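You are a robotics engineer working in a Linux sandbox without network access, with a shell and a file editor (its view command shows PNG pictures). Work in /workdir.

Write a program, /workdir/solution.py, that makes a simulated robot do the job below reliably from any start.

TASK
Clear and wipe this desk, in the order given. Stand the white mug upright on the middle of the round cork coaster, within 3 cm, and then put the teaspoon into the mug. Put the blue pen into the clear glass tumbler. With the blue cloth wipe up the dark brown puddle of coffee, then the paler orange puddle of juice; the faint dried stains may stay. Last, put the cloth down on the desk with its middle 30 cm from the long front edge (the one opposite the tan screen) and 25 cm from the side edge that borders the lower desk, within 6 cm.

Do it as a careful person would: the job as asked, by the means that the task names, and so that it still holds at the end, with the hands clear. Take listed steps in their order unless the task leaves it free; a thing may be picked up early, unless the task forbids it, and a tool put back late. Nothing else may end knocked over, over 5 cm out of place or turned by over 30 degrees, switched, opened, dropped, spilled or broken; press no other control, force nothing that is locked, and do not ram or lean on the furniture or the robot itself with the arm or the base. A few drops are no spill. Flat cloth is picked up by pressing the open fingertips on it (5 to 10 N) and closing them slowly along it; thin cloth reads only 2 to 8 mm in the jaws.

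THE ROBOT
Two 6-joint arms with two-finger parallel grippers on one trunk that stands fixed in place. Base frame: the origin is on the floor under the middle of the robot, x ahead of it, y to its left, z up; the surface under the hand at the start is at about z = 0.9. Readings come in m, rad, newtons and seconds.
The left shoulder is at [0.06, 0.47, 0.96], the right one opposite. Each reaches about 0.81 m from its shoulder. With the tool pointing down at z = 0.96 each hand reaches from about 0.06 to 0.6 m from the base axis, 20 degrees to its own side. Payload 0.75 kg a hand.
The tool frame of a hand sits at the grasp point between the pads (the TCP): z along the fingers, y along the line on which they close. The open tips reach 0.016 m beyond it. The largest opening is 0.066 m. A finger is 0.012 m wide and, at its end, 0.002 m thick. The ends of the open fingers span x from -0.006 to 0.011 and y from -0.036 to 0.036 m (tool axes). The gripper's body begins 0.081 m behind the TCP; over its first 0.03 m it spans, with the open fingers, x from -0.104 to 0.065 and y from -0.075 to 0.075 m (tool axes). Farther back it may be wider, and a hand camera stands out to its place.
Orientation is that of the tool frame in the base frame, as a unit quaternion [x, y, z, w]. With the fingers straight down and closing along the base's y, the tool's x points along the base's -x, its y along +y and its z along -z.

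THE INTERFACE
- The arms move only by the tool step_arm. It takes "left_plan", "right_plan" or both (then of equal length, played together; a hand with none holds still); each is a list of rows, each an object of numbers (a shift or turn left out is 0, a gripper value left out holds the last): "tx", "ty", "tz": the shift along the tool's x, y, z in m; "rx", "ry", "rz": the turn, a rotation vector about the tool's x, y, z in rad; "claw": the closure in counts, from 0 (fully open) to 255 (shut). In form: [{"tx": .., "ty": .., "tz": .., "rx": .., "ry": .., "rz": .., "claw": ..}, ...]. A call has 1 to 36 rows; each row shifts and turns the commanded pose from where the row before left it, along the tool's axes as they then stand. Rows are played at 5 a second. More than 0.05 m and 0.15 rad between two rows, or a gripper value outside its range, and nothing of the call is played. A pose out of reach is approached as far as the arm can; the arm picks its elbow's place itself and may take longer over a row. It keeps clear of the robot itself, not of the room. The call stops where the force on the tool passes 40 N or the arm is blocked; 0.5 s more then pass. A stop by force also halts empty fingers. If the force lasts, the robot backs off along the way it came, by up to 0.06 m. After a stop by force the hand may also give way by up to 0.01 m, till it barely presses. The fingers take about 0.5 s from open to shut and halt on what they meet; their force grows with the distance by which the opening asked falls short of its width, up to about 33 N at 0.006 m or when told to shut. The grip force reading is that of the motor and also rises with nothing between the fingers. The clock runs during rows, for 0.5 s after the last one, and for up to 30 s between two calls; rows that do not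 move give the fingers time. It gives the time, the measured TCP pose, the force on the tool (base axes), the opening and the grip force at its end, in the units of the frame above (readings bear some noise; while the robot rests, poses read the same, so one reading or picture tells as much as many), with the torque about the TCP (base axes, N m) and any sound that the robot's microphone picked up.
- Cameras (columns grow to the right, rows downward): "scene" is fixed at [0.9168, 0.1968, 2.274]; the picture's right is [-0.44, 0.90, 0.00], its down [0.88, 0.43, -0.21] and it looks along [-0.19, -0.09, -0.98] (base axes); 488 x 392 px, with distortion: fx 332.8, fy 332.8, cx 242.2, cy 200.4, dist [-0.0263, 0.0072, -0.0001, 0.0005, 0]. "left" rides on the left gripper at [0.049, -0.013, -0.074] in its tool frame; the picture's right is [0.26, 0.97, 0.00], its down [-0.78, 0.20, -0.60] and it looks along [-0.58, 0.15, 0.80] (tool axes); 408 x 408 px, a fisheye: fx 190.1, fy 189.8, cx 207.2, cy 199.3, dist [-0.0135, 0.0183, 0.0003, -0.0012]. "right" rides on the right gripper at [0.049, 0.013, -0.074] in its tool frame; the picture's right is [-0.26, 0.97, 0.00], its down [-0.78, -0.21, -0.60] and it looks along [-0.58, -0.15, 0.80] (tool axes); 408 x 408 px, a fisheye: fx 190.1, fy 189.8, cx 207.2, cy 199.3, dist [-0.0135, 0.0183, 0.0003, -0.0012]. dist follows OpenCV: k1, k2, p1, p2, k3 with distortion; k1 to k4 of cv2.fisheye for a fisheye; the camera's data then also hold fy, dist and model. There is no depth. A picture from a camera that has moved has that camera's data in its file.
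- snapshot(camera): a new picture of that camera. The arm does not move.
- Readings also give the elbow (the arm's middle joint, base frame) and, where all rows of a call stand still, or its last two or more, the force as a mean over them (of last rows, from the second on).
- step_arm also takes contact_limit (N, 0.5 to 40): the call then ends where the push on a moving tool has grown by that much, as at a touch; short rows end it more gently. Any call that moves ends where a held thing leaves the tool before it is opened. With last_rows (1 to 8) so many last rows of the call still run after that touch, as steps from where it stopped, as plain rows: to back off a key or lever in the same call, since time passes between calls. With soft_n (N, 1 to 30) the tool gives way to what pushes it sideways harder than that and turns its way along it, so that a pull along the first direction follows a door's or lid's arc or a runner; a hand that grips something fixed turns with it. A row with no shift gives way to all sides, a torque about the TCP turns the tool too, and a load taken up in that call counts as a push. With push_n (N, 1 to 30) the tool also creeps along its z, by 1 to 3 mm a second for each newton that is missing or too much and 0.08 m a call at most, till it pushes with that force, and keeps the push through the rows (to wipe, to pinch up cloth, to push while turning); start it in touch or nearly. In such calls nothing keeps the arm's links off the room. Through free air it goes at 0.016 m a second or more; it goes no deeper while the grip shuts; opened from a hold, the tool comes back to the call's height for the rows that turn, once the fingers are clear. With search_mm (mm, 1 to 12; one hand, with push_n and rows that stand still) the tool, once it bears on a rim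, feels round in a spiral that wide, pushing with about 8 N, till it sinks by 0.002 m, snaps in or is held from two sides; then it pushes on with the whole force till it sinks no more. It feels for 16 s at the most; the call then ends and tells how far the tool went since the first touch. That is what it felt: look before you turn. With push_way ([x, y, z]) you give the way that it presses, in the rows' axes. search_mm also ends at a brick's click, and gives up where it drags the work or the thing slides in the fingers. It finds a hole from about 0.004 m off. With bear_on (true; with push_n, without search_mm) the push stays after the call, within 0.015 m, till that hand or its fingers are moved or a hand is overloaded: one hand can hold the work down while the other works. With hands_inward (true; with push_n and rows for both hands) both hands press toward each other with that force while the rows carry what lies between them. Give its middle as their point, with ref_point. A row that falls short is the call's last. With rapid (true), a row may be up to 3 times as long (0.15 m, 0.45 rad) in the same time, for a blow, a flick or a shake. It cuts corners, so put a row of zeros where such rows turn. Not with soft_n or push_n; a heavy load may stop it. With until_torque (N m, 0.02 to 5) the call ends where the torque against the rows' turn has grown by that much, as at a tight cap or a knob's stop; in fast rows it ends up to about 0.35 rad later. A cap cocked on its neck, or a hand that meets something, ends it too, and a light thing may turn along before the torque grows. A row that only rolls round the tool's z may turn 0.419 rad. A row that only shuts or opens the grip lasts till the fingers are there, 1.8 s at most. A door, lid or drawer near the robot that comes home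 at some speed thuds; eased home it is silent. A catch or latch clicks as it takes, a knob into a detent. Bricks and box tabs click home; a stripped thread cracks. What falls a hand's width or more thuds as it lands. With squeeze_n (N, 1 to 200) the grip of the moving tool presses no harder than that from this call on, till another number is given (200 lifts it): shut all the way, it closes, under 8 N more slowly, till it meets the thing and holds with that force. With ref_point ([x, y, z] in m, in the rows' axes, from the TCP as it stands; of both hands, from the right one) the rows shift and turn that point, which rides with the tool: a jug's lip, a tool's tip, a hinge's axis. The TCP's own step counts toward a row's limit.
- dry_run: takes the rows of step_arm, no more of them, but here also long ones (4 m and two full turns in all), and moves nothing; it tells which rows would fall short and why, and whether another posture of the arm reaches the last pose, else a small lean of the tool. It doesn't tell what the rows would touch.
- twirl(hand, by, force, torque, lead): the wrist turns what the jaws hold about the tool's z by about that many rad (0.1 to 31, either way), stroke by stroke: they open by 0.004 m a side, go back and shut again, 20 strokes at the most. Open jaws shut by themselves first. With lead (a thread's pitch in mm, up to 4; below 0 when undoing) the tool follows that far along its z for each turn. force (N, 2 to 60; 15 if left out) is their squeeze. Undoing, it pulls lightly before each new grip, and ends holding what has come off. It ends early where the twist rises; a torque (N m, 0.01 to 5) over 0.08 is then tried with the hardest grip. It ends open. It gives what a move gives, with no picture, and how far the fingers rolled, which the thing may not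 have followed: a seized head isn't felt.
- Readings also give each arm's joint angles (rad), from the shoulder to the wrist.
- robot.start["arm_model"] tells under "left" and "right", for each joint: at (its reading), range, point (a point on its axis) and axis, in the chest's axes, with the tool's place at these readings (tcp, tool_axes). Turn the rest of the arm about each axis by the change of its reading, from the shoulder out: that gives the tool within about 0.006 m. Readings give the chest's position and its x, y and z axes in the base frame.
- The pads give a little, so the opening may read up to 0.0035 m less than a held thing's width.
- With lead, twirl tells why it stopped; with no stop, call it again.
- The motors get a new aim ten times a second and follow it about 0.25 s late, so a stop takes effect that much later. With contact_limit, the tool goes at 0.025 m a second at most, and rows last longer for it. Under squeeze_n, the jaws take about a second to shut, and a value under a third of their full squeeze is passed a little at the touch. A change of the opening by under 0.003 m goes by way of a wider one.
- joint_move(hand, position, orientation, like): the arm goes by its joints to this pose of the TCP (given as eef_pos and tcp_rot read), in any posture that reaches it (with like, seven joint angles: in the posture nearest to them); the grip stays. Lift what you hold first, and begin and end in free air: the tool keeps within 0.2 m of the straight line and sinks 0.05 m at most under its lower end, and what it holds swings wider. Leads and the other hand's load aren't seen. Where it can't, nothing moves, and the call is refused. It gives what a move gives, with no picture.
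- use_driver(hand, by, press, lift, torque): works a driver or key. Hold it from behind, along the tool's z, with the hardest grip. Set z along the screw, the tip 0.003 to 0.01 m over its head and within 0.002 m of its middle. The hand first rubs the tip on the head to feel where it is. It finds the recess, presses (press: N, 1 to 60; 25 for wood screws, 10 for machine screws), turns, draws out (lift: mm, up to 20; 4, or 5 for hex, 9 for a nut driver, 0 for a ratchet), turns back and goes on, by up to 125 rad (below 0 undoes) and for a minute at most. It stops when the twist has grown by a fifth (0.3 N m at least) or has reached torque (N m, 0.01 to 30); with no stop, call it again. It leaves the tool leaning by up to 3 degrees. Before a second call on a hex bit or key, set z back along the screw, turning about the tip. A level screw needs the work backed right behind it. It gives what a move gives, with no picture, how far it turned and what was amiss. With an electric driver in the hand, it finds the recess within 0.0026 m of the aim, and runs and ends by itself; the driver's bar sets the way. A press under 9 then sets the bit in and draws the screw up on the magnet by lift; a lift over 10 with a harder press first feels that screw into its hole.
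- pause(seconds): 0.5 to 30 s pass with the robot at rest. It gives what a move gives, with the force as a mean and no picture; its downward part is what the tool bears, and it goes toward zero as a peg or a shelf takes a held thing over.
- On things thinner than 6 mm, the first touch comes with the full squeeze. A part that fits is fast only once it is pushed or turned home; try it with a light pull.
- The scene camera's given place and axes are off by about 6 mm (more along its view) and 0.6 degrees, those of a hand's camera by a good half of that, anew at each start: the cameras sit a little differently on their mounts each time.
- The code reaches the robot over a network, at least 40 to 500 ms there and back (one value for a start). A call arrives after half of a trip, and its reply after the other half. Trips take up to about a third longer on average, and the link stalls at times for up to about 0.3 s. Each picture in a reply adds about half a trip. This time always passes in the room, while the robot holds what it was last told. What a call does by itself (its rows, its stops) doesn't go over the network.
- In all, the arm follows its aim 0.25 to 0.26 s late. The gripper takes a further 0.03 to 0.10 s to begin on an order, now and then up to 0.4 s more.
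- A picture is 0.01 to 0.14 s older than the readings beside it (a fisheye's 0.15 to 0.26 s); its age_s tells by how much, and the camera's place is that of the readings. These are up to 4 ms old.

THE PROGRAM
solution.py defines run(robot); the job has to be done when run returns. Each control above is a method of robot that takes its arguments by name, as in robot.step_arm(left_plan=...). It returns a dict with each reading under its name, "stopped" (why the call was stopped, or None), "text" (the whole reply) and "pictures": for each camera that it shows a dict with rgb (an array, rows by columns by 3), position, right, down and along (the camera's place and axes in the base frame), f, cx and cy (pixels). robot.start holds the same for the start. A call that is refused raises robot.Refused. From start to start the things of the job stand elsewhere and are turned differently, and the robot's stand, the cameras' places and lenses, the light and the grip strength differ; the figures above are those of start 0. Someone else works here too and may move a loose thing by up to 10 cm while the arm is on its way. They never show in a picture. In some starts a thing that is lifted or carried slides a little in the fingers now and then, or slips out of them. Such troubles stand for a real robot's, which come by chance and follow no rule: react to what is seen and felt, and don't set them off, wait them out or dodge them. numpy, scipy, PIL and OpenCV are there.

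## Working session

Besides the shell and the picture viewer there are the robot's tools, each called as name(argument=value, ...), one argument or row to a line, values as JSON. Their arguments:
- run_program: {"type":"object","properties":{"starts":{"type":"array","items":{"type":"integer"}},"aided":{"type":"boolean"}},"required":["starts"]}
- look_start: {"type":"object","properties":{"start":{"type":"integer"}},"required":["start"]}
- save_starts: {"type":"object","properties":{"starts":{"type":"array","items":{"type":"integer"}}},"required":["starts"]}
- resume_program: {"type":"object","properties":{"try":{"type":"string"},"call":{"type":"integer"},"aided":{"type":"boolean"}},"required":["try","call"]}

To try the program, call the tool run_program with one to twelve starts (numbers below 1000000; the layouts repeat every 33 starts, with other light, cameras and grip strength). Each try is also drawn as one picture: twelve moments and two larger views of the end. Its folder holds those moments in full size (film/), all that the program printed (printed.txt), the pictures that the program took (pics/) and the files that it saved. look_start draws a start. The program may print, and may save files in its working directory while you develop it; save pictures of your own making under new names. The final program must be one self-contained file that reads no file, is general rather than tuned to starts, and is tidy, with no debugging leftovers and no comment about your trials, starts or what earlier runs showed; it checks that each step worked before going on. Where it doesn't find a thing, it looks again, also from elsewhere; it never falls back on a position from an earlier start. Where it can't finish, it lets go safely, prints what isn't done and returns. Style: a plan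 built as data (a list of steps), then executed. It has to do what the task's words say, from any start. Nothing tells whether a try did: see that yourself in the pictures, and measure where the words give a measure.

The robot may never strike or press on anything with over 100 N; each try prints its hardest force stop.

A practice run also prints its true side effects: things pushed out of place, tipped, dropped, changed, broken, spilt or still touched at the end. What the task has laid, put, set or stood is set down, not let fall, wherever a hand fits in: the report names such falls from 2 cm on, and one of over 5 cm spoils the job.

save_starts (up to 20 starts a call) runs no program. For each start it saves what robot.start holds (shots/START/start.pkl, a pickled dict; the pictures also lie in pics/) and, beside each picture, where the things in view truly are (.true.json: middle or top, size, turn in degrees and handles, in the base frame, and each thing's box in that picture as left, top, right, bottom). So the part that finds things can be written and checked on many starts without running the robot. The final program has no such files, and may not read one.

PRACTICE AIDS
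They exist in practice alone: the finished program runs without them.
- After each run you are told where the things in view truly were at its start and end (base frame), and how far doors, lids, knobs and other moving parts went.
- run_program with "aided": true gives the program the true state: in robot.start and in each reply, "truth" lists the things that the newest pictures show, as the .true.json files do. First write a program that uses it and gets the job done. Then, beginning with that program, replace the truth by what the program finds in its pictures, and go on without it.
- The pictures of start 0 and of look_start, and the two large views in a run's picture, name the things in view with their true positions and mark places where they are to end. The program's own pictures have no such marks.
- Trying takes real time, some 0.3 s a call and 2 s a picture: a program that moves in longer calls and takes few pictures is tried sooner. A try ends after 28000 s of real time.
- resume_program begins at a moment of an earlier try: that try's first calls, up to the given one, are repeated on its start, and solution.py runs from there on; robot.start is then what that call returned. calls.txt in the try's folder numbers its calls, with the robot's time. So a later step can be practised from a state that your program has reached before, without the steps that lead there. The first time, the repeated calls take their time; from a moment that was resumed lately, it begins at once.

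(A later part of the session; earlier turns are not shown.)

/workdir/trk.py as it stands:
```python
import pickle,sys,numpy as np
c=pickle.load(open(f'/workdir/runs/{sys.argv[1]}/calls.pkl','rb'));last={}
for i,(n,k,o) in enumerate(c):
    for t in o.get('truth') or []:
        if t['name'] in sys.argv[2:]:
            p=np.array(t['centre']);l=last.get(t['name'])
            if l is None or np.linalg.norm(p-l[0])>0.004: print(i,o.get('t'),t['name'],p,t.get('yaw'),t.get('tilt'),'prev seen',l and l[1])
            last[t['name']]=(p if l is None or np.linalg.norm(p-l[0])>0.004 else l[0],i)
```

```bash
cd /workdir && grep "PLAN\|PRINT\|MAP" runs/019_start40/log.txt | cut -c1-180 | tail -14;  python trk.py 019_start40 pen; grep "PLAN\|PRINT" runs/019_start34/log.txt | cut -c1-150; sed -n '/PLAN tumbler/,/MAP/p' runs/019_start34/log.txt | cut -c1-190 | head -42
```

```text
MAP  mug [-3 -2](0.29) coaster [0 1](0.89) spoon -- pen -- tumbler [-4  3](0.71) cloth [-2  5](1.00) coffee @[0.19  0.111] juice @[0.058 0.061]
MAP  mug [-3 -2](0.29) coaster [0 1](0.89) spoon -- pen [-149 -588](0.73) tumbler [-4  3](0.71) cloth [-2  5](1.00) coffee @[0.19  0.111] juice @[0.058 0.061]
PRINT While trying to put the pen into the tumbler: no way to take the pen was found
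MAP  mug [-3 -2](0.30) coaster [0 0](0.85) spoon -- pen -- tumbler [-4  3](0.72) cloth [-2  5](1.00) coffee @[0.19  0.111] juice @[0.058 0.061]
MAP  mug [-3 -2](0.30) coaster [0 0](0.85) spoon -- pen -- tumbler [-4  3](0.72) cloth [-2  5](1.00) coffee @[0.19  0.111] juice @[0.058 0.061]
MAP  mug [-3 -2](0.30) coaster [0 0](0.85) spoon -- pen -- tumbler [-4  3](0.72) cloth [-2  5](1.00) coffee @[0.19  0.111] juice @[0.058 0.061]
MAP  mug [-3 -2](0.30) coaster [0 0](0.85) spoon -- pen [-153 -590](0.77) tumbler [-4  3](0.72) cloth [-2  5](1.00) coffee @[0.19  0.111] juice @[0.058 0.061]
PRINT While trying to put the pen into the tumbler: no way to take the pen was found
MAP  mug [-2 -3](0.29) coaster [0 0](0.81) spoon -- pen -- tumbler [-5  3](0.71) cloth [-2  5](1.00) coffee @[0.19  0.111] juice @[0.058 0.061]
MAP  mug [-2 -3](0.29) coaster [0 0](0.81) spoon -- pen -- tumbler [-5  3](0.71) cloth [-2  5](1.00) coffee @[0.19  0.111] juice @[0.058 0.061]
MAP  mug [-2 -3](0.29) coaster [0 0](0.81) spoon -- pen -- tumbler [-5  3](0.71) cloth [-2  5](1.00) coffee @[0.19  0.111] juice @[0.058 0.061]
MAP  mug [-2 -3](0.29) coaster [0 0](0.81) spoon -- pen [-153 -592](0.79) tumbler [-5  3](0.71) cloth [-2  5](1.00) coffee @[0.19  0.111] juice @[0.058 0.061]
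MAP  mug [-2 -3](0.29) coaster [0 0](0.82) spoon -- pen -- tumbler [-4  3](0.71) cloth [-2  5](1.00) coffee @[0.19  0.111] juice @[0.058 0.061]
PRINT Not done: put the pen into the tumbler; wipe up the coffee; wipe up the juice; lay the cloth down at its place
0 0.0 pen [0.616 0.113 0.905] -136.0 0 prev seen None
98 219.7 pen [0.558 0.133 0.905] -134.0 0 prev seen 97
PLAN mug insert right cost 0.28 tilt 25 [ 1.04  0.27  1.54 -0.13  0.92  0.31] -> [ 0.7   0.51  1.14  0.04  1.06 -0.15] cpu 0.5
PLANNED spoon relay right cost 1.98 tilt 25 [ 0.87  0.72  1.01 -0.09  0.98  0.2 ] -> [ 0.81  0.46  1.46  0.31  0.88 -0.75]
PLANNED spoon insert left cost 1.10 tilt 25 [ 0.82  0.67  1.09  0.38  1.13 -1.05] -> [ 1.01  0.78  0.97 -1.31  0.39 -1.75]
PLAN tumbler insert left cost 2.32 tilt 49 [ 0.77  0.37  1.55 -0.75  0.57  1.02] -> [ 0.37  0.75  0.88 -0.14  0.65 -0.01] cpu 0.6
PLANNED pen nudge left cost 6.43 tilt 40 [ 0.56  0.99  0.59 -0.01  0.87 -0.57] -> [ 0.56  0.6   1.31 -0.03  0.54 -0.55]
PLANNED pen relay left cost 2.08 tilt 38 [ 0.37  0.83  0.88  0.65  1.21 -1.34] -> [ 0.93  0.74  1.04 -0.62  1.01  1.17]
PLAN tumbler insert left cost 1.88 tilt 56 [ 0.36  0.8   0.86 -0.17  0.51  0.21] -> [ 0.79  0.35  1.64 -1.09  0.49  1.1 ] cpu 0.1
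PLANNED pen insert left cost 0.93 tilt 38 [ 0.94  0.72  1.09 -0.63  1.01  1.2 ] -> [ 0.68  0.22  1.65 -0.68  0.5  -2.27]
PLAN cloth insert right cost 0.40 tilt 0 [ 0.44  0.04  1.98  0.    1.12 -0.16] -> [ 0.43  0.43  1.41 -0.    1.3   0.08] cpu 0.2
PRINT The desk is cleared and wiped.
PLAN tumbler insert left cost 2.32 tilt 49 [ 0.77  0.37  1.55 -0.75  0.57  1.02] -> [ 0.37  0.75  0.88 -0.14  0.65 -0.01] cpu 0.6
  #101 t193.6 w359 put_into/shift_tumbler/reach_for/travel left p [0.503 0.125 1.048] err [-1 -1  2] F [-1.8  0.6  4.5] gap 0.0401
   GLANCE hand ['tumbler'] {'tumbler': (array([-4, -2]), 0.62, 0.0)} true [ 3 -3]
  #103 t196.3 w365 put_into/shift_tumbler/take_by_rim/glide left p [0.524 0.12  0.986] err [-1 -1  1] F [-5.8  2.9  2.4] gap 0.0401
  #104 t198.4 w368 put_into/shift_tumbler/take_by_rim/take left grip (0.0, 4) p [0.526 0.12  0.987] gap 0.0066
  #105 t200.8 w372 put_into/shift_tumbler/take_by_rim/take/glide left p [0.525 0.122 0.99 ] err [-1  1 -6] F [  0.2   1.1 -13.5] gap 0.0047
       held tumbler off [14 -1  2] {'centre': [0.545, 0.157, 0.952], 'yaw': -146.0, 'tilt': 7, 'foot_top_z': [0.901, 1.003]}
  #106 t204.3 w378 put_into/shift_tumbler/set_down/carry left p [0.712 0.231 0.993] err [-1  0 -2] F [-32.   12.5  -8.6] gap 0.0033
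       held tumbler off [18 -2 -2] {'centre': [0.738, 0.265, 0.952], 'yaw': -148.0, 'tilt': 11, 'foot_top_z': [0.897, 1.007]}
  #107 t205.1 w380 put_into/shift_tumbler/set_down/lower/glide left p [0.716 0.229 0.998] err [ 0 -1  0] F [-31.9  12.1  -9.2] gap 0.0033
       held tumbler off [19 -3 -2] {'centre': [0.742, 0.263, 0.956], 'yaw': -148.0, 'tilt': 11, 'foot_top_z': [0.901, 1.011]}
  #108 t206.7 w382 put_into/shift_tumbler/set_down/lower/touch/glide left p [0.719 0.229 0.993] err [ 3 -2  7] F [19.5 -9.6 11.1] gap 0.0033
       held tumbler off [19 -2 -1] {'centre': [0.746, 0.263, 0.952], 'yaw': -148.0, 'tilt': 12, 'foot_top_z': [0.896, 1.007]}
  #109 t207.6 w385 put_into/shift_tumbler/set_down/lower/touch/glide left p [0.719 0.229 0.992] err [ 3 -2  9] F [15.6 -7.1 12.6] gap 0.0033
       held tumbler off [19 -2  0] {'centre': [0.746, 0.263, 0.952], 'yaw': -147.0, 'tilt': 12, 'foot_top_z': [0.896, 1.008]}
  #111 t211.1 w390 put_into/shift_tumbler/set_down/let_go left grip (0.04, 4) p [0.719 0.227 0.992] gap 0.0398
  #112 t213.1 w393 put_into/shift_tumbler/set_down/let_go/withdraw/reach_first left p [0.696 0.235 1.048] err [-1  2 -3] F [14.1 -5.2 -2.6] gap 0.0398
  #113 t215.0 w396 put_into/shift_tumbler/set_down/let_go/withdraw/reach_first left p [0.674 0.24  1.098] err [ 1 -1  1] F [ 4.1  0.4 -8.2] gap 0.0398
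  #114 t218.7 w400 put_into/shift_tumbler/survey/park/travel left p [0.221 0.401 1.228] err [-1  0  3] F [ 8.2 -3.3 10.8] gap 0.0398
MAP  mug [-2  1](0.42) coaster [-3  5](1.13) spoon -- pen [-4  6](0.89) tumbler [-3  2](0.78) cloth [-3 -1](1.00) coffee @[0.19 0.11] juice @[0.059 0.06 ]
PLAN tumbler insert left cost 1.88 tilt 56 [ 0.36  0.8   0.86 -0.17  0.51  0.21] -> [ 0.79  0.35  1.64 -1.09  0.49  1.1 ] cpu 0.1
  #151 t291.1 w527 put_into/shift_tumbler/reach_for/travel left p [0.716 0.24  1.042] err [ 1  4 -2] F [-17.5   6.8  -0.6] gap 0.0398
   GLANCE hand ['tumbler'] {'tumbler': (array([-3,  0]), 0.57, 0.0)} true [ 3 -2]
  #153 t293.7 w532 put_into/shift_tumbler/take_by_rim/glide left p [0.74  0.233 0.989] err [1 4 1] F [-27.3  11.1  -0.5] gap 0.0398
  #154 t295.7 w536 put_into/shift_tumbler/take_by_rim/take left grip (0.0, 4) p [0.742 0.234 0.988] gap 0.0079
  #155 t298.5 w541 put_into/shift_tumbler/take_by_rim/take/glide left p [0.734 0.23  0.987] err [ -2   0 -10] F [ 36.7 -14.6  -1. ] gap 0.0067
       held tumbler off [10  1  4] {'centre': [0.752, 0.267, 0.95], 'yaw': -153.0, 'tilt': 8, 'foot_top_z': [0.898, 1.003]}
  #156 t302.2 w548 put_into/shift_tumbler/set_down/carry left p [0.525 0.119 0.997] err [ 1 -2  0] F [ 16.7 -14.8  -4.8] gap 0.0067
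       held tumbler off [10  3  5] {'centre': [0.543, 0.157, 0.96], 'yaw': -153.0, 'tilt': 8, 'foot_top_z': [0.907, 1.012]}
  #157 t303.0 w551 put_into/shift_tumbler/set_down/lower/glide left p [0.525 0.12  1.   ] err [ 0 -1  0] F [ 16.6 -15.9  -5.4] gap 0.0067
       held tumbler off [10  2  4] {'centre': [0.543, 0.158, 0.962], 'yaw': -153.0, 'tilt': 9, 'foot_top_z': [0.909, 1.016]}
  #158 t304.6 w554 put_into/shift_tumbler/set_down/lower/touch/glide left p [0.525 0.121 0.988] err [0 0 0] F [ 0.9 -1.9  5.7] gap 0.0067
       held tumbler off [10  2  4] {'centre': [0.543, 0.159, 0.951], 'yaw': -153.0, 'tilt': 9, 'foot_top_z': [0.897, 1.004]}
  #159 t305.5 w555 put_into/shift_tumbler/set_down/lower/touch/glide left p [0.525 0.121 0.987] err [0 0 3] F [ 3.3 -5.3  8. ] gap 0.0067
       held tumbler off [10  2  5] {'centre': [0.544, 0.159, 0.951], 'yaw': -153.0, 'tilt': 9, 'foot_top_z': [0.897, 1.004]}
  #160 t306.3 w557 put_into/shift_tumbler/set_down/lower/touch/glide left p [0.525 0.121 0.987] err [0 0 6] F [ 2.2 -3.4  7.7] gap 0.0067
       held tumbler off [10  2  5] {'centre': [0.544, 0.159, 0.951], 'yaw': -153.0, 'tilt': 9, 'foot_top_z': [0.897, 1.004]}
  #162 t310.2 w562 put_into/shift_tumbler/set_down/let_go left grip (0.04, 4) p [0.525 0.121 0.987] gap 0.0403
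  #163 t312.3 w565 put_into/shift_tumbler/set_down/let_go/withdraw/reach_first left p [0.501 0.128 1.044] err [0 0 0] F [ 2.4 -0.6 -9.5] gap 0.0403
  #164 t314.1 w568 put_into/shift_tumbler/set_down/let_go/withdraw/reach_first left p [0.477 0.134 1.091] err [0 0 0] F [-0.2  0.  -9.8] gap 0.0403
  #165 t317.3 w572 put_into/shift_tumbler/survey/park/travel left p [0.219 0.404 1.227] err [-3  2  2] F [  0.7  -2.3 -10.6] gap 0.0403
MAP  mug [-2  1](0.41) coaster [-1  5](1.14) spoon -- pen [-6  1](0.82) tumbler [-3  3](0.72) cloth [-3 -1](1.00) coffee @[0.19 0.11] juice @[0.059 0.06 ]
```

```bash
cd /workdir && ls && wc -l src/*.py && cat src/j_cell.py src/l_plan.py
```

```text
chk.py
dev.py
ed.py
exp
lg.py
mk.py
mont.py
pics
runs
shots
solution.py
src
start0
tab.py
trk.py
v
   114 src/a_geom.py
    45 src/b_kin.py
   207 src/c_cam.py
    86 src/d_desk.py
   396 src/e_find.py
   200 src/f_arm.py
   156 src/g_calib.py
    78 src/h_room.py
   283 src/i_grips.py
    89 src/i_grips2.py
   204 src/j_cell.py
   344 src/k_skills.py
    66 src/l_plan.py
  2268 total
# ---------------------------------------------------------------------------------------------
# The robot with what it knows of the desk
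# ---------------------------------------------------------------------------------------------
FOLDED = np.array([0.0, -0.55, 1.5, 0.0, 2.0, 0.0])
LOADS = {"mug": MUG_LOAD, "tumbler": GLASS_LOAD, "spoon": STICK_LOAD, "pen": STICK_LOAD, "cloth": CLOTH_LOAD}
CUPS, STICKS = ("mug", "tumbler"), ("spoon", "pen")
SAME_PLACE = 0.012


class Cell:
    """`things` holds what the latest pictures show on the desk, `cups` where the cups showed last;
    `load` names what `grip` holds; `vacated` is the tumbler at its own place while it stands aside."""

    def __init__(self, robot):
        self.robot = robot
        self.arms = {side: Arm(robot, side) for side in SHOULDER}
        self.calibration = Calibration(self.arms, View(robot.start["pictures"]["scene"]).pose)
        self.desk, self.scene, self.things, self.cups = None, None, {}, {}
        self.load, self.grip, self.vacated, self.prepared = None, None, None, False
        self.puddles, self.wiped, self.in_cups, self.doubted = {}, set(), {}, {}

    @property
    def arm(self):
        """The arm that is at work."""
        return self.arms[self.grip.side]

    def bear(self, name):
        self.load, self.arm.weight = name, WEIGHTS.get(name, 0.0)

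    def room(self, *without):
        return Room(self.desk, self.cups | self.things, (*without, self.load))

    def load_points(self):
        return self.grip.held.apply(LOADS[self.load]) if self.load else None

    def scene_view(self):
        view = View(self.robot.snapshot(camera="scene")["pictures"]["scene"])
        view.pose = self.calibration.scene_pose()
        for arm in self.arms.values():
            hide_arm(view, arm.side, arm.q, arm.gap)
        return self.finish(view)

    def hand_view(self, arm, margin=5):
        view = View(self.robot.snapshot(camera=arm.side)["pictures"][arm.side])
        view.pose = arm.pose @ arm.mount
        hide_own_hand(view, arm.pose, arm.gap, margin)
        return self.finish(view)

    def finish(self, view):
        if self.load in STICKS:
            view.hide(self.arm.pose.apply(with_edges(self.load_points())), 8 if view.fisheye else 1)
        return view.balance(self.desk)

    def carried(self):
        """The thing in the hand, where it is now."""
        pose = self.arm.pose @ self.grip.held
        return Thing(pose.p[:2], bearing(pose.R[:, 0]), base=pose.p[2])

    def travel(self, arm, q, gap=None, speed=0.22):
        path = self.room().route(arm.side, arm.q, q, max(arm.gap, gap or 0), self.load_points())
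        arm.follow(path[1:], speed, gap, rest=1)

    def parking(self, side):
        """The folded posture that hides the least of the work from the scene camera."""
        eye = self.calibration.scene_pose().p
        spots = self.desk.place(*np.meshgrid(np.arange(-0.05, 0.9, 0.05), np.arange(-0.03, 0.36, 0.05)))

        def hidden(q):
            elbow, wrist, tool = chain(side, q)
            parts = np.vstack([np.linspace(elbow, wrist, 4), tool.apply([(0, 0, -0.1), (0, 0, 0)])])
            shadows = eye[:2] + (parts - eye)[:, :2] * ((DESK_Z - eye[2]) / (parts[:, 2:] - eye[2]))
            apart = np.linalg.norm(spots.reshape(-1, 1, 2) - shadows, axis=-1).min(1)
            return ramp(apart, 0.2, 0.08).sum() + 0.5 * abs(q[0] - 0.4)

        return min((np.r_[swing, FOLDED[1:]] for swing in np.arange(-1.0, 1.7, 0.2)), key=hidden)

    def park(self, *arms):
        for arm in arms or sorted(self.arms.values(), key=lambda arm: arm.pose.p[2]):
            q = self.parking(arm.side)
            if np.abs(arm.q - q).max() > 0.25:
                self.travel(arm, q)

    def map_desk(self):
        self.scene.pose = self.calibration.scene_pose()
        desk = find_desk(self.scene)
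        if desk is not None and (desk.corner_seen or not (self.desk and self.desk.corner_seen)):
            self.desk = desk
        if self.desk is not None:
            self.things, self.puddles = {}, {}
            self.note(self.scene.balance(self.desk))
        return self.desk is not None

    def note(self, view):
        """Add what a picture shows of the things that are not yet found."""
        gone = {*self.things, *self.in_cups, self.load, "puddles" if len(self.puddles) == 2 else None}
        self.things |= {name: puddle for name, puddle in self.puddles.items() if name not in self.wiped}
        found = find_things(view, self.desk, [name for name in SOUGHT if name not in gone], self.things)
        self.things = found | self.things
        self.puddles |= {name: self.things[name] for name in PUDDLES if name in self.things}
        self.cups |= {name: self.things[name] for name in CUPS if name in self.things}
        for name, cup in self.cups.items():
            cup.filled = name in self.in_cups.values()

    def survey(self):
        """Fold the arms away and look at the whole desk afresh."""
        self.park()
        self.scene, self.things = self.scene_view(), {}
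        self.note(self.scene)

    def search(self, names):
        """Look for missing things again, with the arms elsewhere and through the hands' cameras."""
        self.note(self.scene_view())
        for arm in self.arms.values():
            for q in self.sighting_postures(arm, landmarks(self.desk, self.things), 4):
                if set(names) <= set(self.things):
                    break
                self.travel(arm, q, FULL_GAP)
                self.note(self.scene_view())
                self.note(self.hand_view(arm))
            self.park(arm)

    def glance(self, name):
        """A thing as it shows now, at or near its known place; None if it does not show."""
        known = self.things[name]
        others = {key: thing for key, thing in self.things.items() if key != name and
                  {key, name} != {"mug", "coaster"}}
        if self.load == "mug":
            others["mug"] = self.carried()
        elsewhere = None
        for look in (partial(self.hand_view, self.arm), self.scene_view):
            seen = find_things(look(), self.desk, [name], others, known).get(name)
            if seen and same_place(name, seen, known):
                return known
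            elsewhere = elsewhere or seen
            if seen and in_line(name, seen, known):
                break
        return elsewhere and replace(elsewhere, base=known.base, filled=known.filled)

    def sighting_postures(self, arm, outlines, count=6):
        """Varied postures from which the hand's camera sees much of the outlines."""
        points, _, kinds, _ = outlines
        swing = MIRROR[arm.side] * bearing(points.mean(0) - SHOULDER[arm.side])
        room, options = self.room(), []
        for q in np.random.default_rng(0).uniform((swing - 0.9, -0.6, 0.7, -0.9, 0.8, -1.7),
                                                  (swing + 0.9, 0.6, 2.2, 0.9, 2.0, 1.7), (2500, 6)):
            tool = forward(arm.side, q)
            if 1.08 < tool.p[2] < 1.24 and room.clearance(arm.side, q, FULL_GAP) > 0.07:
                rays = tool.inverse().apply(points) - arm.mount.p
                length = np.linalg.norm(rays, axis=1)
                shown = (rays @ unit((-0.1, 0, 1)) > 0.87 * length) * ramp(length, 0.75, 0.3)
                options.append((np.sqrt(np.bincount(kinds, shown, 3)) @ (1.5, 1, 0.5), q))
        good = [q for _, q in sorted(options, key=lambda option: -option[0])[:60]]
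        chosen = good[:1]
        while 0 < len(chosen) < count:
            chosen.append(max(good, key=lambda q: min(norm((q - c) * (2, 2, 1, 1, 1.5, 0.5)) for c in chosen)))
        return chosen

    def calibrate(self, arm):
        outlines, shots = landmarks(self.desk, self.things), []
        postures = self.sighting_postures(arm, outlines)
        while postures:
            postures.sort(key=lambda q: np.abs(q - arm.q).sum())
            self.travel(arm, postures.pop(0), FULL_GAP)
            shots.append((arm.reading, self.hand_view(arm, 10)))
        if shots:
            self.calibration.sight_fingers(arm.side, [view for _, view in shots], arm.gap)
            for reading, view in shots:
                self.calibration.sight(arm.side, reading, view, outlines, 8)
            self.calibration.solve()
            self.map_desk()
            self.park(arm)

    def find_the_desk(self):
        """Map the desk, swinging the folded arms about as long as it does not show."""
        for swing in (None, 0.9, -0.3, 0.3, 1.5, -0.9):
            for arm in self.arms.values() if swing else ():
                arm.follow([np.r_[arm.q[0], FOLDED[1:]], np.r_[swing, FOLDED[1:]]], rest=1)
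            self.scene = self.scene_view()
            if self.map_desk():
                return
        raise Setback("the desk is not in sight")

    def prepare(self):
        """Find the desk, and calibrate the cameras and the arms against each other."""
        self.find_the_desk()
        self.park()
        self.find_the_desk()
        for arm in sorted(self.arms.values(), key=lambda arm: norm(SHOULDER[arm.side][:2] - self.desk.corner)):
            self.calibrate(arm)
        self.survey()
        self.prepared = True


def same_place(name, seen, known):
    turned = abs(wrap(2 * (seen.angle - known.angle))) / 2 if name in (*STICKS, "cloth") else 0.0
    return norm(seen.xy - known.xy) < SAME_PLACE * (2 if name == "cloth" else 1) and turned < 0.25


def in_line(name, seen, known):
    """Whether a stick shows where it was taken to be, but for a small shift along its length."""
    along = np.clip((seen.xy - known.xy) @ heading(known.angle), -0.03, 0.03)
    return name in STICKS and same_place(name, replace(seen, xy=seen.xy - along * heading(known.angle)), known)


# ---------------------------------------------------------------------------------------------
# The plan
# ---------------------------------------------------------------------------------------------
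@dataclass(frozen=True)
class Step:
    words: str
    needs: tuple
    act: object
    check: object


PLAN = [
    Step("find the desk and calibrate", (), Cell.prepare, lambda cell: cell.prepared),
    Step("stand the mug on the coaster", ("mug", "coaster"), stand_mug, mug_stands),
    Step("put the teaspoon into the mug", ("spoon", "mug", "tumbler"),
         partial(put_into, "spoon", "mug"), partial(stands_in, "spoon")),
    Step("put the pen into the tumbler", ("pen", "tumbler"),
         partial(put_into, "pen", "tumbler"), partial(stands_in, "pen")),
    Step("wipe up the coffee", ("cloth", "coffee"), partial(wipe, "coffee"), partial(is_wiped, "coffee")),
    Step("wipe up the juice", ("cloth", "juice"), partial(wipe, "juice"), partial(is_wiped, "juice")),
    Step("lay the cloth down at its place", ("cloth",), lay_cloth, cloth_lies),
]
ATTEMPTS = 12


def come_to_rest(cell):
    """Let go of everything safely, fold the arms away and look at the desk."""
    for _ in range(4):
        try:
            recover(cell)
            return cell.desk and cell.survey()
        except (Setback, cell.robot.Refused) as trouble:
            print(f"While letting go: {trouble}")


def execute(cell, plan):
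    """Always work on the first step that is not seen to be done. Gives the steps left undone."""
    done, tries = {}, Counter()
    while True:
        done |= {step: verdict for step in plan if (verdict := step.check(cell)) is not None}
        undone = [step for step in plan if not done.get(step)]
        if not undone or tries[undone[0]] == ATTEMPTS:
            return undone
        step = undone[0]
        tries[step] += 1
        missing = [name for name in step.needs if name not in cell.things and name != cell.load]
        try:
            if cell.load and (missing or cell.load != "cloth" or "cloth" not in step.needs):
                come_to_rest(cell)
            elif missing:
                cell.search(missing)
            else:
                step.act(cell)
        except (Setback, cell.robot.Refused) as trouble:
            print(f"While trying to {step.words}: {trouble}")
            come_to_rest(cell)


def run(robot):
    cell = Cell(robot)
    undone = execute(cell, PLAN)
    if undone:
        come_to_rest(cell)
        print("Not done: " + "; ".join(step.words for step in undone))
    else:
        print("The desk is cleared and wiped.")
```

```bash
cd /workdir && cat src/k_skills.py
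```

```text
# ---------------------------------------------------------------------------------------------
# Handling things
# ---------------------------------------------------------------------------------------------
HELD_GAPS = {"mug": (0.002, 0.02), "tumbler": (0.0004, 0.02), "spoon": (0.001, 0.02), "pen": (0.004, 0.02),
             "cloth": (0.002, 0.05)}


def hover(name, grip):
    """The tool's pose from which it comes down on a thing."""
    return grip.grasp.moved(CLOTH_LIFT * UP) if name == "cloth" else backed_off(grip.grasp)


def lifted(name, grip):
    return raised(grip.side, grip.rest, grip.lift) if name in CUPS else hover(name, grip)


def doubt(cell, name):
    """A thing does not show from close by: have the desk looked at afresh, unless that has just
    been done for this reason and has shown it at the same place again."""
    known, doubted = cell.things[name], cell.doubted.pop(name, None)
    if not (doubted and same_place(name, doubted, known)):
        cell.doubted[name] = known
        raise Setback(f"the {name} does not show where it was")


def reach_for(cell, name, plan, planned=None):
    """Plan a grip, bring the hand over the thing and see that it is still there."""
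    for _ in range(3):
        grip, planned = planned or plan(), None
        if grip is None:
            raise Setback(f"no way to take the {name} was found")
        cell.grip = grip
        cell.park(*(arm for arm in cell.arms.values() if arm is not cell.arm))
        cell.travel(cell.arm, joints_for(grip.side, hover(name, grip)), grip.gap)
        known, seen = cell.things[name], cell.glance(name)
        if seen is known:
            return grip
        if not (seen and in_line(name, seen, known)):
            break
        cell.things[name] = seen
    doubt(cell, name)
    return grip


def take(cell, name, steps=4):
    """Shut the jaws on a thing and lift it."""
    cell.arm.grip(0.0, steps)
    cell.bear(name)
    if holds(cell):
        del cell.things[name]
        cell.arm.glide(lifted(name, cell.grip), 0.05)
    check_hold(cell)


def take_by_rim(cell, name):
    cell.arm.glide(cell.grip.grasp, 0.06)
    if cell.arm.pose.apply((0, 0, TIP))[2] > cell.grip.origin.p[2] + MUG_HEIGHT - 0.01:
        raise Setback(f"the fingers did not get over the {name}'s rim")
    take(cell, name)


def holds(cell):
    least, most = HELD_GAPS[cell.load]
    return least < cell.arm.gap < most


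def check_hold(cell):
    if not holds(cell):
        raise Setback(f"the {cell.load} is not in the hand")
    if cell.load == "mug":
        steady_mug(cell)


def steady_mug(cell):
    """See how the mug hangs in the fingers. If its foot is too low, bring it level and up again."""
    arm, grip = cell.arm, cell.grip
    seen = held_mug(cell.hand_view(arm), arm.pose, arm.pose @ grip.held)
    if seen is not None:
        grip.held = arm.pose.inverse() @ seen
    low = DESK_Z + grip.lift - arm.pose.apply(cell.load_points())[:, 2].min()
    if low > 0.006:
        level = upright(replace(cell.carried(), base=DESK_Z + grip.lift)) @ grip.held.inverse()
        arm.reach_first(level, raised(grip.side, arm.pose, low))


def carry(cell, end):
    """Take the load to this pose of the tool: a mug or a cloth over the desk, no higher than it takes."""
    arm, room, load, start = cell.arm, cell.room(), cell.load_points(), cell.arm.pose
    across = at_height(leftward(unit((end.p - start.p)[:2])), 0)
    middle = start.moved((end.p - start.p) / 2, turn_of(end.R @ start.R.T) / 2)
    detours = sorted(product((0, 0.012, 0.03, 0.1, 0.14), (0, 0.03, -0.03, 0.06, -0.06, 0.1, -0.1)),
                     key=lambda detour: 6 * detour[0] + abs(detour[1]))
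    for rise, aside in detours if cell.load not in STICKS else ():
        corners = start, start.moved(rise * UP), middle.moved(rise * UP + aside * across), end.moved(rise * UP), end
        legs = [arm.line(a, b) for a, b in zip(corners, corners[1:])]
        if all(leg is not None for leg in legs) and (not aside or cell.desk.inset(corners[2].p[:2]) > 0.07):
            clear = [room.clearance(arm.side, q, arm.gap, load, touching=True) for q in np.vstack(legs)]
            if min(clear) > min(0.018, clear[0], clear[-1]) - 0.003:
                arm.follow(np.vstack(legs), 0.1, rest=1)
                break
    else:
        cell.travel(arm, joints_for(arm.side, end), speed=0.15)
    check_hold(cell)


def short_of(cell, over):
    """A pose on the way from which the goal still shows beside the load; else the goal itself."""
    way = at_height(cell.arm.pose.p - over.p, 0)
    short = over.moved(min(0.07, norm(way)) * unit(way)) if cell.load == "mug" else backed_off(over, 0.06, 0.0)
    return short if np.isfinite(strain(cell.room(), cell.grip.side, [short], cell.arm.gap, cell.load_points())) else over


def bring_to(cell, name, plan):
    """Carry the load over the thing of that name, with a look a little short of it and another
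    there, and again if it shows elsewhere. Gives the tool's poses over it and down at it."""
    def delivery():
        cost, poses = plan(cell.room(), cell.grip, cell.things[name])
        if not np.isfinite(cost):
            raise Setback(f"the {cell.load}, as it is held, cannot be brought to the {name}")
        return poses

    for _ in range(4):
        known = cell.things[name]
        carry(cell, short_of(cell, delivery()[0]))
        seen = cell.glance(name)
        if seen is None or seen is known:
            carry(cell, delivery()[0])
            seen = cell.glance(name) or seen
        if seen is None:
            doubt(cell, name)
        if seen is None or seen is known:
            return delivery()
        cell.things[name] = seen
        if cell.load == "mug" and abs(norm(seen.xy - cell.carried().xy) - MUG_RADIUS - COASTER_RADIUS) < 0.01:
            cell.grip.lift += 0.01
            steady_mug(cell)
    raise Setback(f"the {name} does not stay in its place")


def lower(cell, down, way=-UP, ease=True):
    """Bring the hand down till it or its load meets something."""
    cell.arm.glide(down.moved(-0.012 * way), 0.05)
    return cell.arm.touch(down, way, ease)


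def slide(cell, poses, speed):
    """Go through these poses, pressing on the desk as the hand does at the first."""
    arm = cell.arm
    pressed = (forward(arm.side, arm.aim).p[2] - poses[0].p[2]) * UP
    legs = [arm.line(a.moved(pressed), b.moved(pressed)) for a, b in zip(poses, poses[1:])]
    if any(leg is None for leg in legs):
        raise Setback(f"the {arm.side} arm cannot reach that far")
    arm.follow(np.vstack(legs), speed, free=False)


def let_go(cell, gap, back, up):
    """Open the jaws and draw the hand back and up."""
    arm = cell.arm
    arm.grip(gap, 4)
    if cell.load in (*CUPS, *STICKS) and cell.load not in cell.in_cups:
        cell.things[cell.load] = cell.carried()
    cell.bear(None)
    arm.withdraw(up * UP - back * arm.pose.R[:, 2], -0.05 * arm.pose.R[:, 2], up * UP)
    arm.withdraw(0.03 * (UP - arm.pose.R[:, 2]), -0.04 * arm.pose.R[:, 2])


def set_down(cell, over, down):
    carry(cell, over)
    lower(cell, down)
    let_go(cell, cell.grip.gap, 0.03, 0.04)


def recover(cell):
    """Come to rest after a setback: put back what is held, open the hand and draw it clear."""
    if cell.grip is None:
        return
    arm = cell.arm
    if cell.load and holds(cell):
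        lowest = arm.pose.apply(cell.load_points())[:, 2].min()
        upright_stick = cell.load in STICKS and abs((arm.pose @ cell.grip.held).R[2, 0]) > 0.7
        rise = DESK_Z + (MUG_HEIGHT + 0.03 if upright_stick else 0.018) - lowest
        if rise > 0.005:
            arm.withdraw(rise * UP)
        set_down(cell, lifted(cell.load, cell.grip), cell.grip.rest)
    elif cell.load or arm.pose.p[2] < DESK_Z + LOOSE_HEIGHT:
        let_go(cell, max(arm.gap, cell.grip.gap), 0.03, 0.04)


# ---------------------------------------------------------------------------------------------
# The steps of the job, and how each is checked. A check gives None where it cannot tell.
# ---------------------------------------------------------------------------------------------
def stand_mug(cell):
    reach_for(cell, "mug", lambda: plan_mug(cell.room("mug"), cell.things["mug"], cell.things["coaster"]))
    take_by_rim(cell, "mug")
    over, down = bring_to(cell, "coaster", stand_on)
    if not lower(cell, down, unit(down.p - over.p)):
        raise Setback("the mug did not come to stand")
    let_go(cell, MUG_GAP, 0.03, 0.04)
    cell.survey()


def mug_stands(cell):
    if {"mug", "coaster"} <= set(cell.things):
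        mug, coaster = cell.things["mug"], cell.things["coaster"]
        off = norm(mug.xy + 0.006 * heading(mug.angle) - coaster.xy)
        if not 0.018 < off < 0.027:
            return off <= 0.018
    return None


def put_into(name, cup, cell):
    """Put a stick into its cup, or else do what has to come first: stand the tumbler aside where
    it bars the way, bring the stick to lie where it is easy to take, put the tumbler back."""
    def plan():
        room, then = cell.room(name), cell.things | {"tumbler": cell.vacated or cell.things["tumbler"]}
        return plan_stick(room, Room(cell.desk, then, (name,)) if cell.vacated else room, then[name], then[cup],
                          name == "pen", free_spots(cell.desk, cell.things, name, cell.vacated))

    if cell.vacated and norm(cell.things["tumbler"].xy - cell.vacated.xy) < 0.025:
        cell.vacated = None
    grip = plan()
    if not cell.vacated and (grip is None or grip.cost > HOPELESS):
        if places := places_aside(cell.desk, cell.things, name):
            return shift_tumbler(cell, places)
    if not (cell.vacated and (grip is None or grip.purpose == "insert")):
        grip = reach_for(cell, name, plan, grip)
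    if cell.vacated and (grip is None or grip.purpose == "insert"):
        return shift_tumbler(cell, [(0.0, cell.vacated.xy)])
    lower(cell, grip.grasp, ease=grip.purpose != "nudge")
    if grip.purpose == "nudge":
        slide(cell, (grip.grasp, *grip.delivery), 0.04)
        let_go(cell, 0.0, 0.0, 0.04)
    elif grip.purpose == "relay":
        take(cell, name)
        set_down(cell, *grip.delivery)
    else:
        take(cell, name)
        return insert(cell, name, cup)
    cell.survey()


def shift_tumbler(cell, places):
    grip = reach_for(cell, "tumbler", lambda: plan_shift(cell.room("tumbler"), cell.things["tumbler"], places))
    cell.vacated = cell.vacated or cell.things["tumbler"]
    take_by_rim(cell, "tumbler")
    set_down(cell, *grip.delivery)
    cell.survey()


def insert(cell, name, cup):
    """Stand the held stick in the cup. Whether it was let go or has slipped, see where it is then."""
    before = cell.scene
    try:
        over, down = bring_to(cell, cup, insert_into)
        lower(cell, down, unit(down.p - over.p))
    except Setback as trouble:
        if holds(cell):
            raise
        print(f"On the way to the {cup}: {trouble}")
    delivered = holds(cell)
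    cell.in_cups[name], cell.things[cup].filled = cup, True
    let_go(cell, 0.03, 0.05, 0.02)
    cell.survey()
    astray = find_things(cell.scene, cell.desk, [name], cell.cups | cell.things).get(name)
    shows_inside = change_at(before, cell.scene, cell.cups[cup]) > 6e-5
    if not (shows_inside and not (astray and astray.score > 0.55) or delivered and not astray):
        del cell.in_cups[name]
        cell.cups[cup].filled = False
        cell.note(cell.scene)


def stands_in(name, cell):
    return name in cell.in_cups


def hold_cloth(cell):
    """Pinch the cloth up across its middle, unless it is in the hand."""
    if cell.load != "cloth":
        grip = reach_for(cell, "cloth", lambda: plan_cloth(cell.room("cloth"), cell.things, cell.desk.cloth_place))
        if not lower(cell, grip.grasp, ease=False):
            raise Setback("the fingers did not meet the cloth")
        take(cell, "cloth", 10)
    return cell.arm


def wipe(name, cell):
    arm = hold_cloth(cell)
    cost, poses = scrub_over(cell.room(), cell.grip, cell.things, name)
    if not np.isfinite(cost):
        raise Setback(f"no way to wipe the {name} was found")
    carry(cell, poses[0])
    if not lower(cell, poses[1], ease=False):
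        raise Setback("the cloth did not meet the desk")
    slide(cell, poses[1:], 0.06)
    aside = poses[0].moved(0.05 * unit(poses[1].p - poses[2].p) + 0.03 * UP)
    arm.glide(poses[-1].moved(CLOTH_LIFT * UP), 0.1)
    check_hold(cell)
    for lookout in (aside, lifted("cloth", cell.grip), cell.grip.delivery[0]):
        if np.isfinite(strain(cell.room(), arm.side, [lookout], arm.gap, cell.load_points())):
            carry(cell, lookout)
        if (dry := is_dry(cell.puddles[name], [cell.scene_view(), cell.hand_view(arm)])) is not None:
            break
    if dry is not False:
        cell.wiped.add(name)
        del cell.things[name]


def is_dry(puddle, views):
    """Whether no wet patch is left at or around a puddle's place; None if that place is hidden."""
    grid = Grid.around(puddle.xy, 0.06, 0.002)
    shown, wet = np.zeros((2, *grid.xy.shape[:2]), bool)
    for view in views:
        tone, seen = view.top(grid)
        seen &= ~morph(tone[..., 1] < -0.15, cv2.MORPH_DILATE, 2) & (grid.distance(puddle.xy) < 0.06)
        shown |= seen
        wet |= seen & (blur(tone[..., 1], 1.5) > 0.1) & (tone[..., 0] > -1.3)
    if wet.sum() * grid.cell ** 2 > 2e-4:
        return False
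    return True if shown[grid.distance(puddle.xy) < 0.035].mean() > 0.8 else None


def is_wiped(name, cell):
    return name in cell.wiped


def lay_cloth(cell):
    arm = hold_cloth(cell)
    cost, poses = lay_at(cell.room(), cell.grip, cell.things, cell.desk.cloth_place)
    if not np.isfinite(cost):
        raise Setback("no way to lay the cloth down was found")
    carry(cell, poses[0])
    arm.glide(poses[1].moved(0.006 * UP), 0.06)
    let_go(cell, CLOTH_RELEASE_GAP, 0.05, 0.015)
    cell.survey()
    cell.wiped -= {name for name, puddle in cell.puddles.items() if is_dry(puddle, [cell.scene]) is False}
    cell.note(cell.scene)


def cloth_lies(cell):
    if cell.load == "cloth" or len(cell.wiped) < len(PUDDLES):
        return False
    return norm(cell.things["cloth"].xy - cell.desk.cloth_place) < 0.045 if "cloth" in cell.things else None
```

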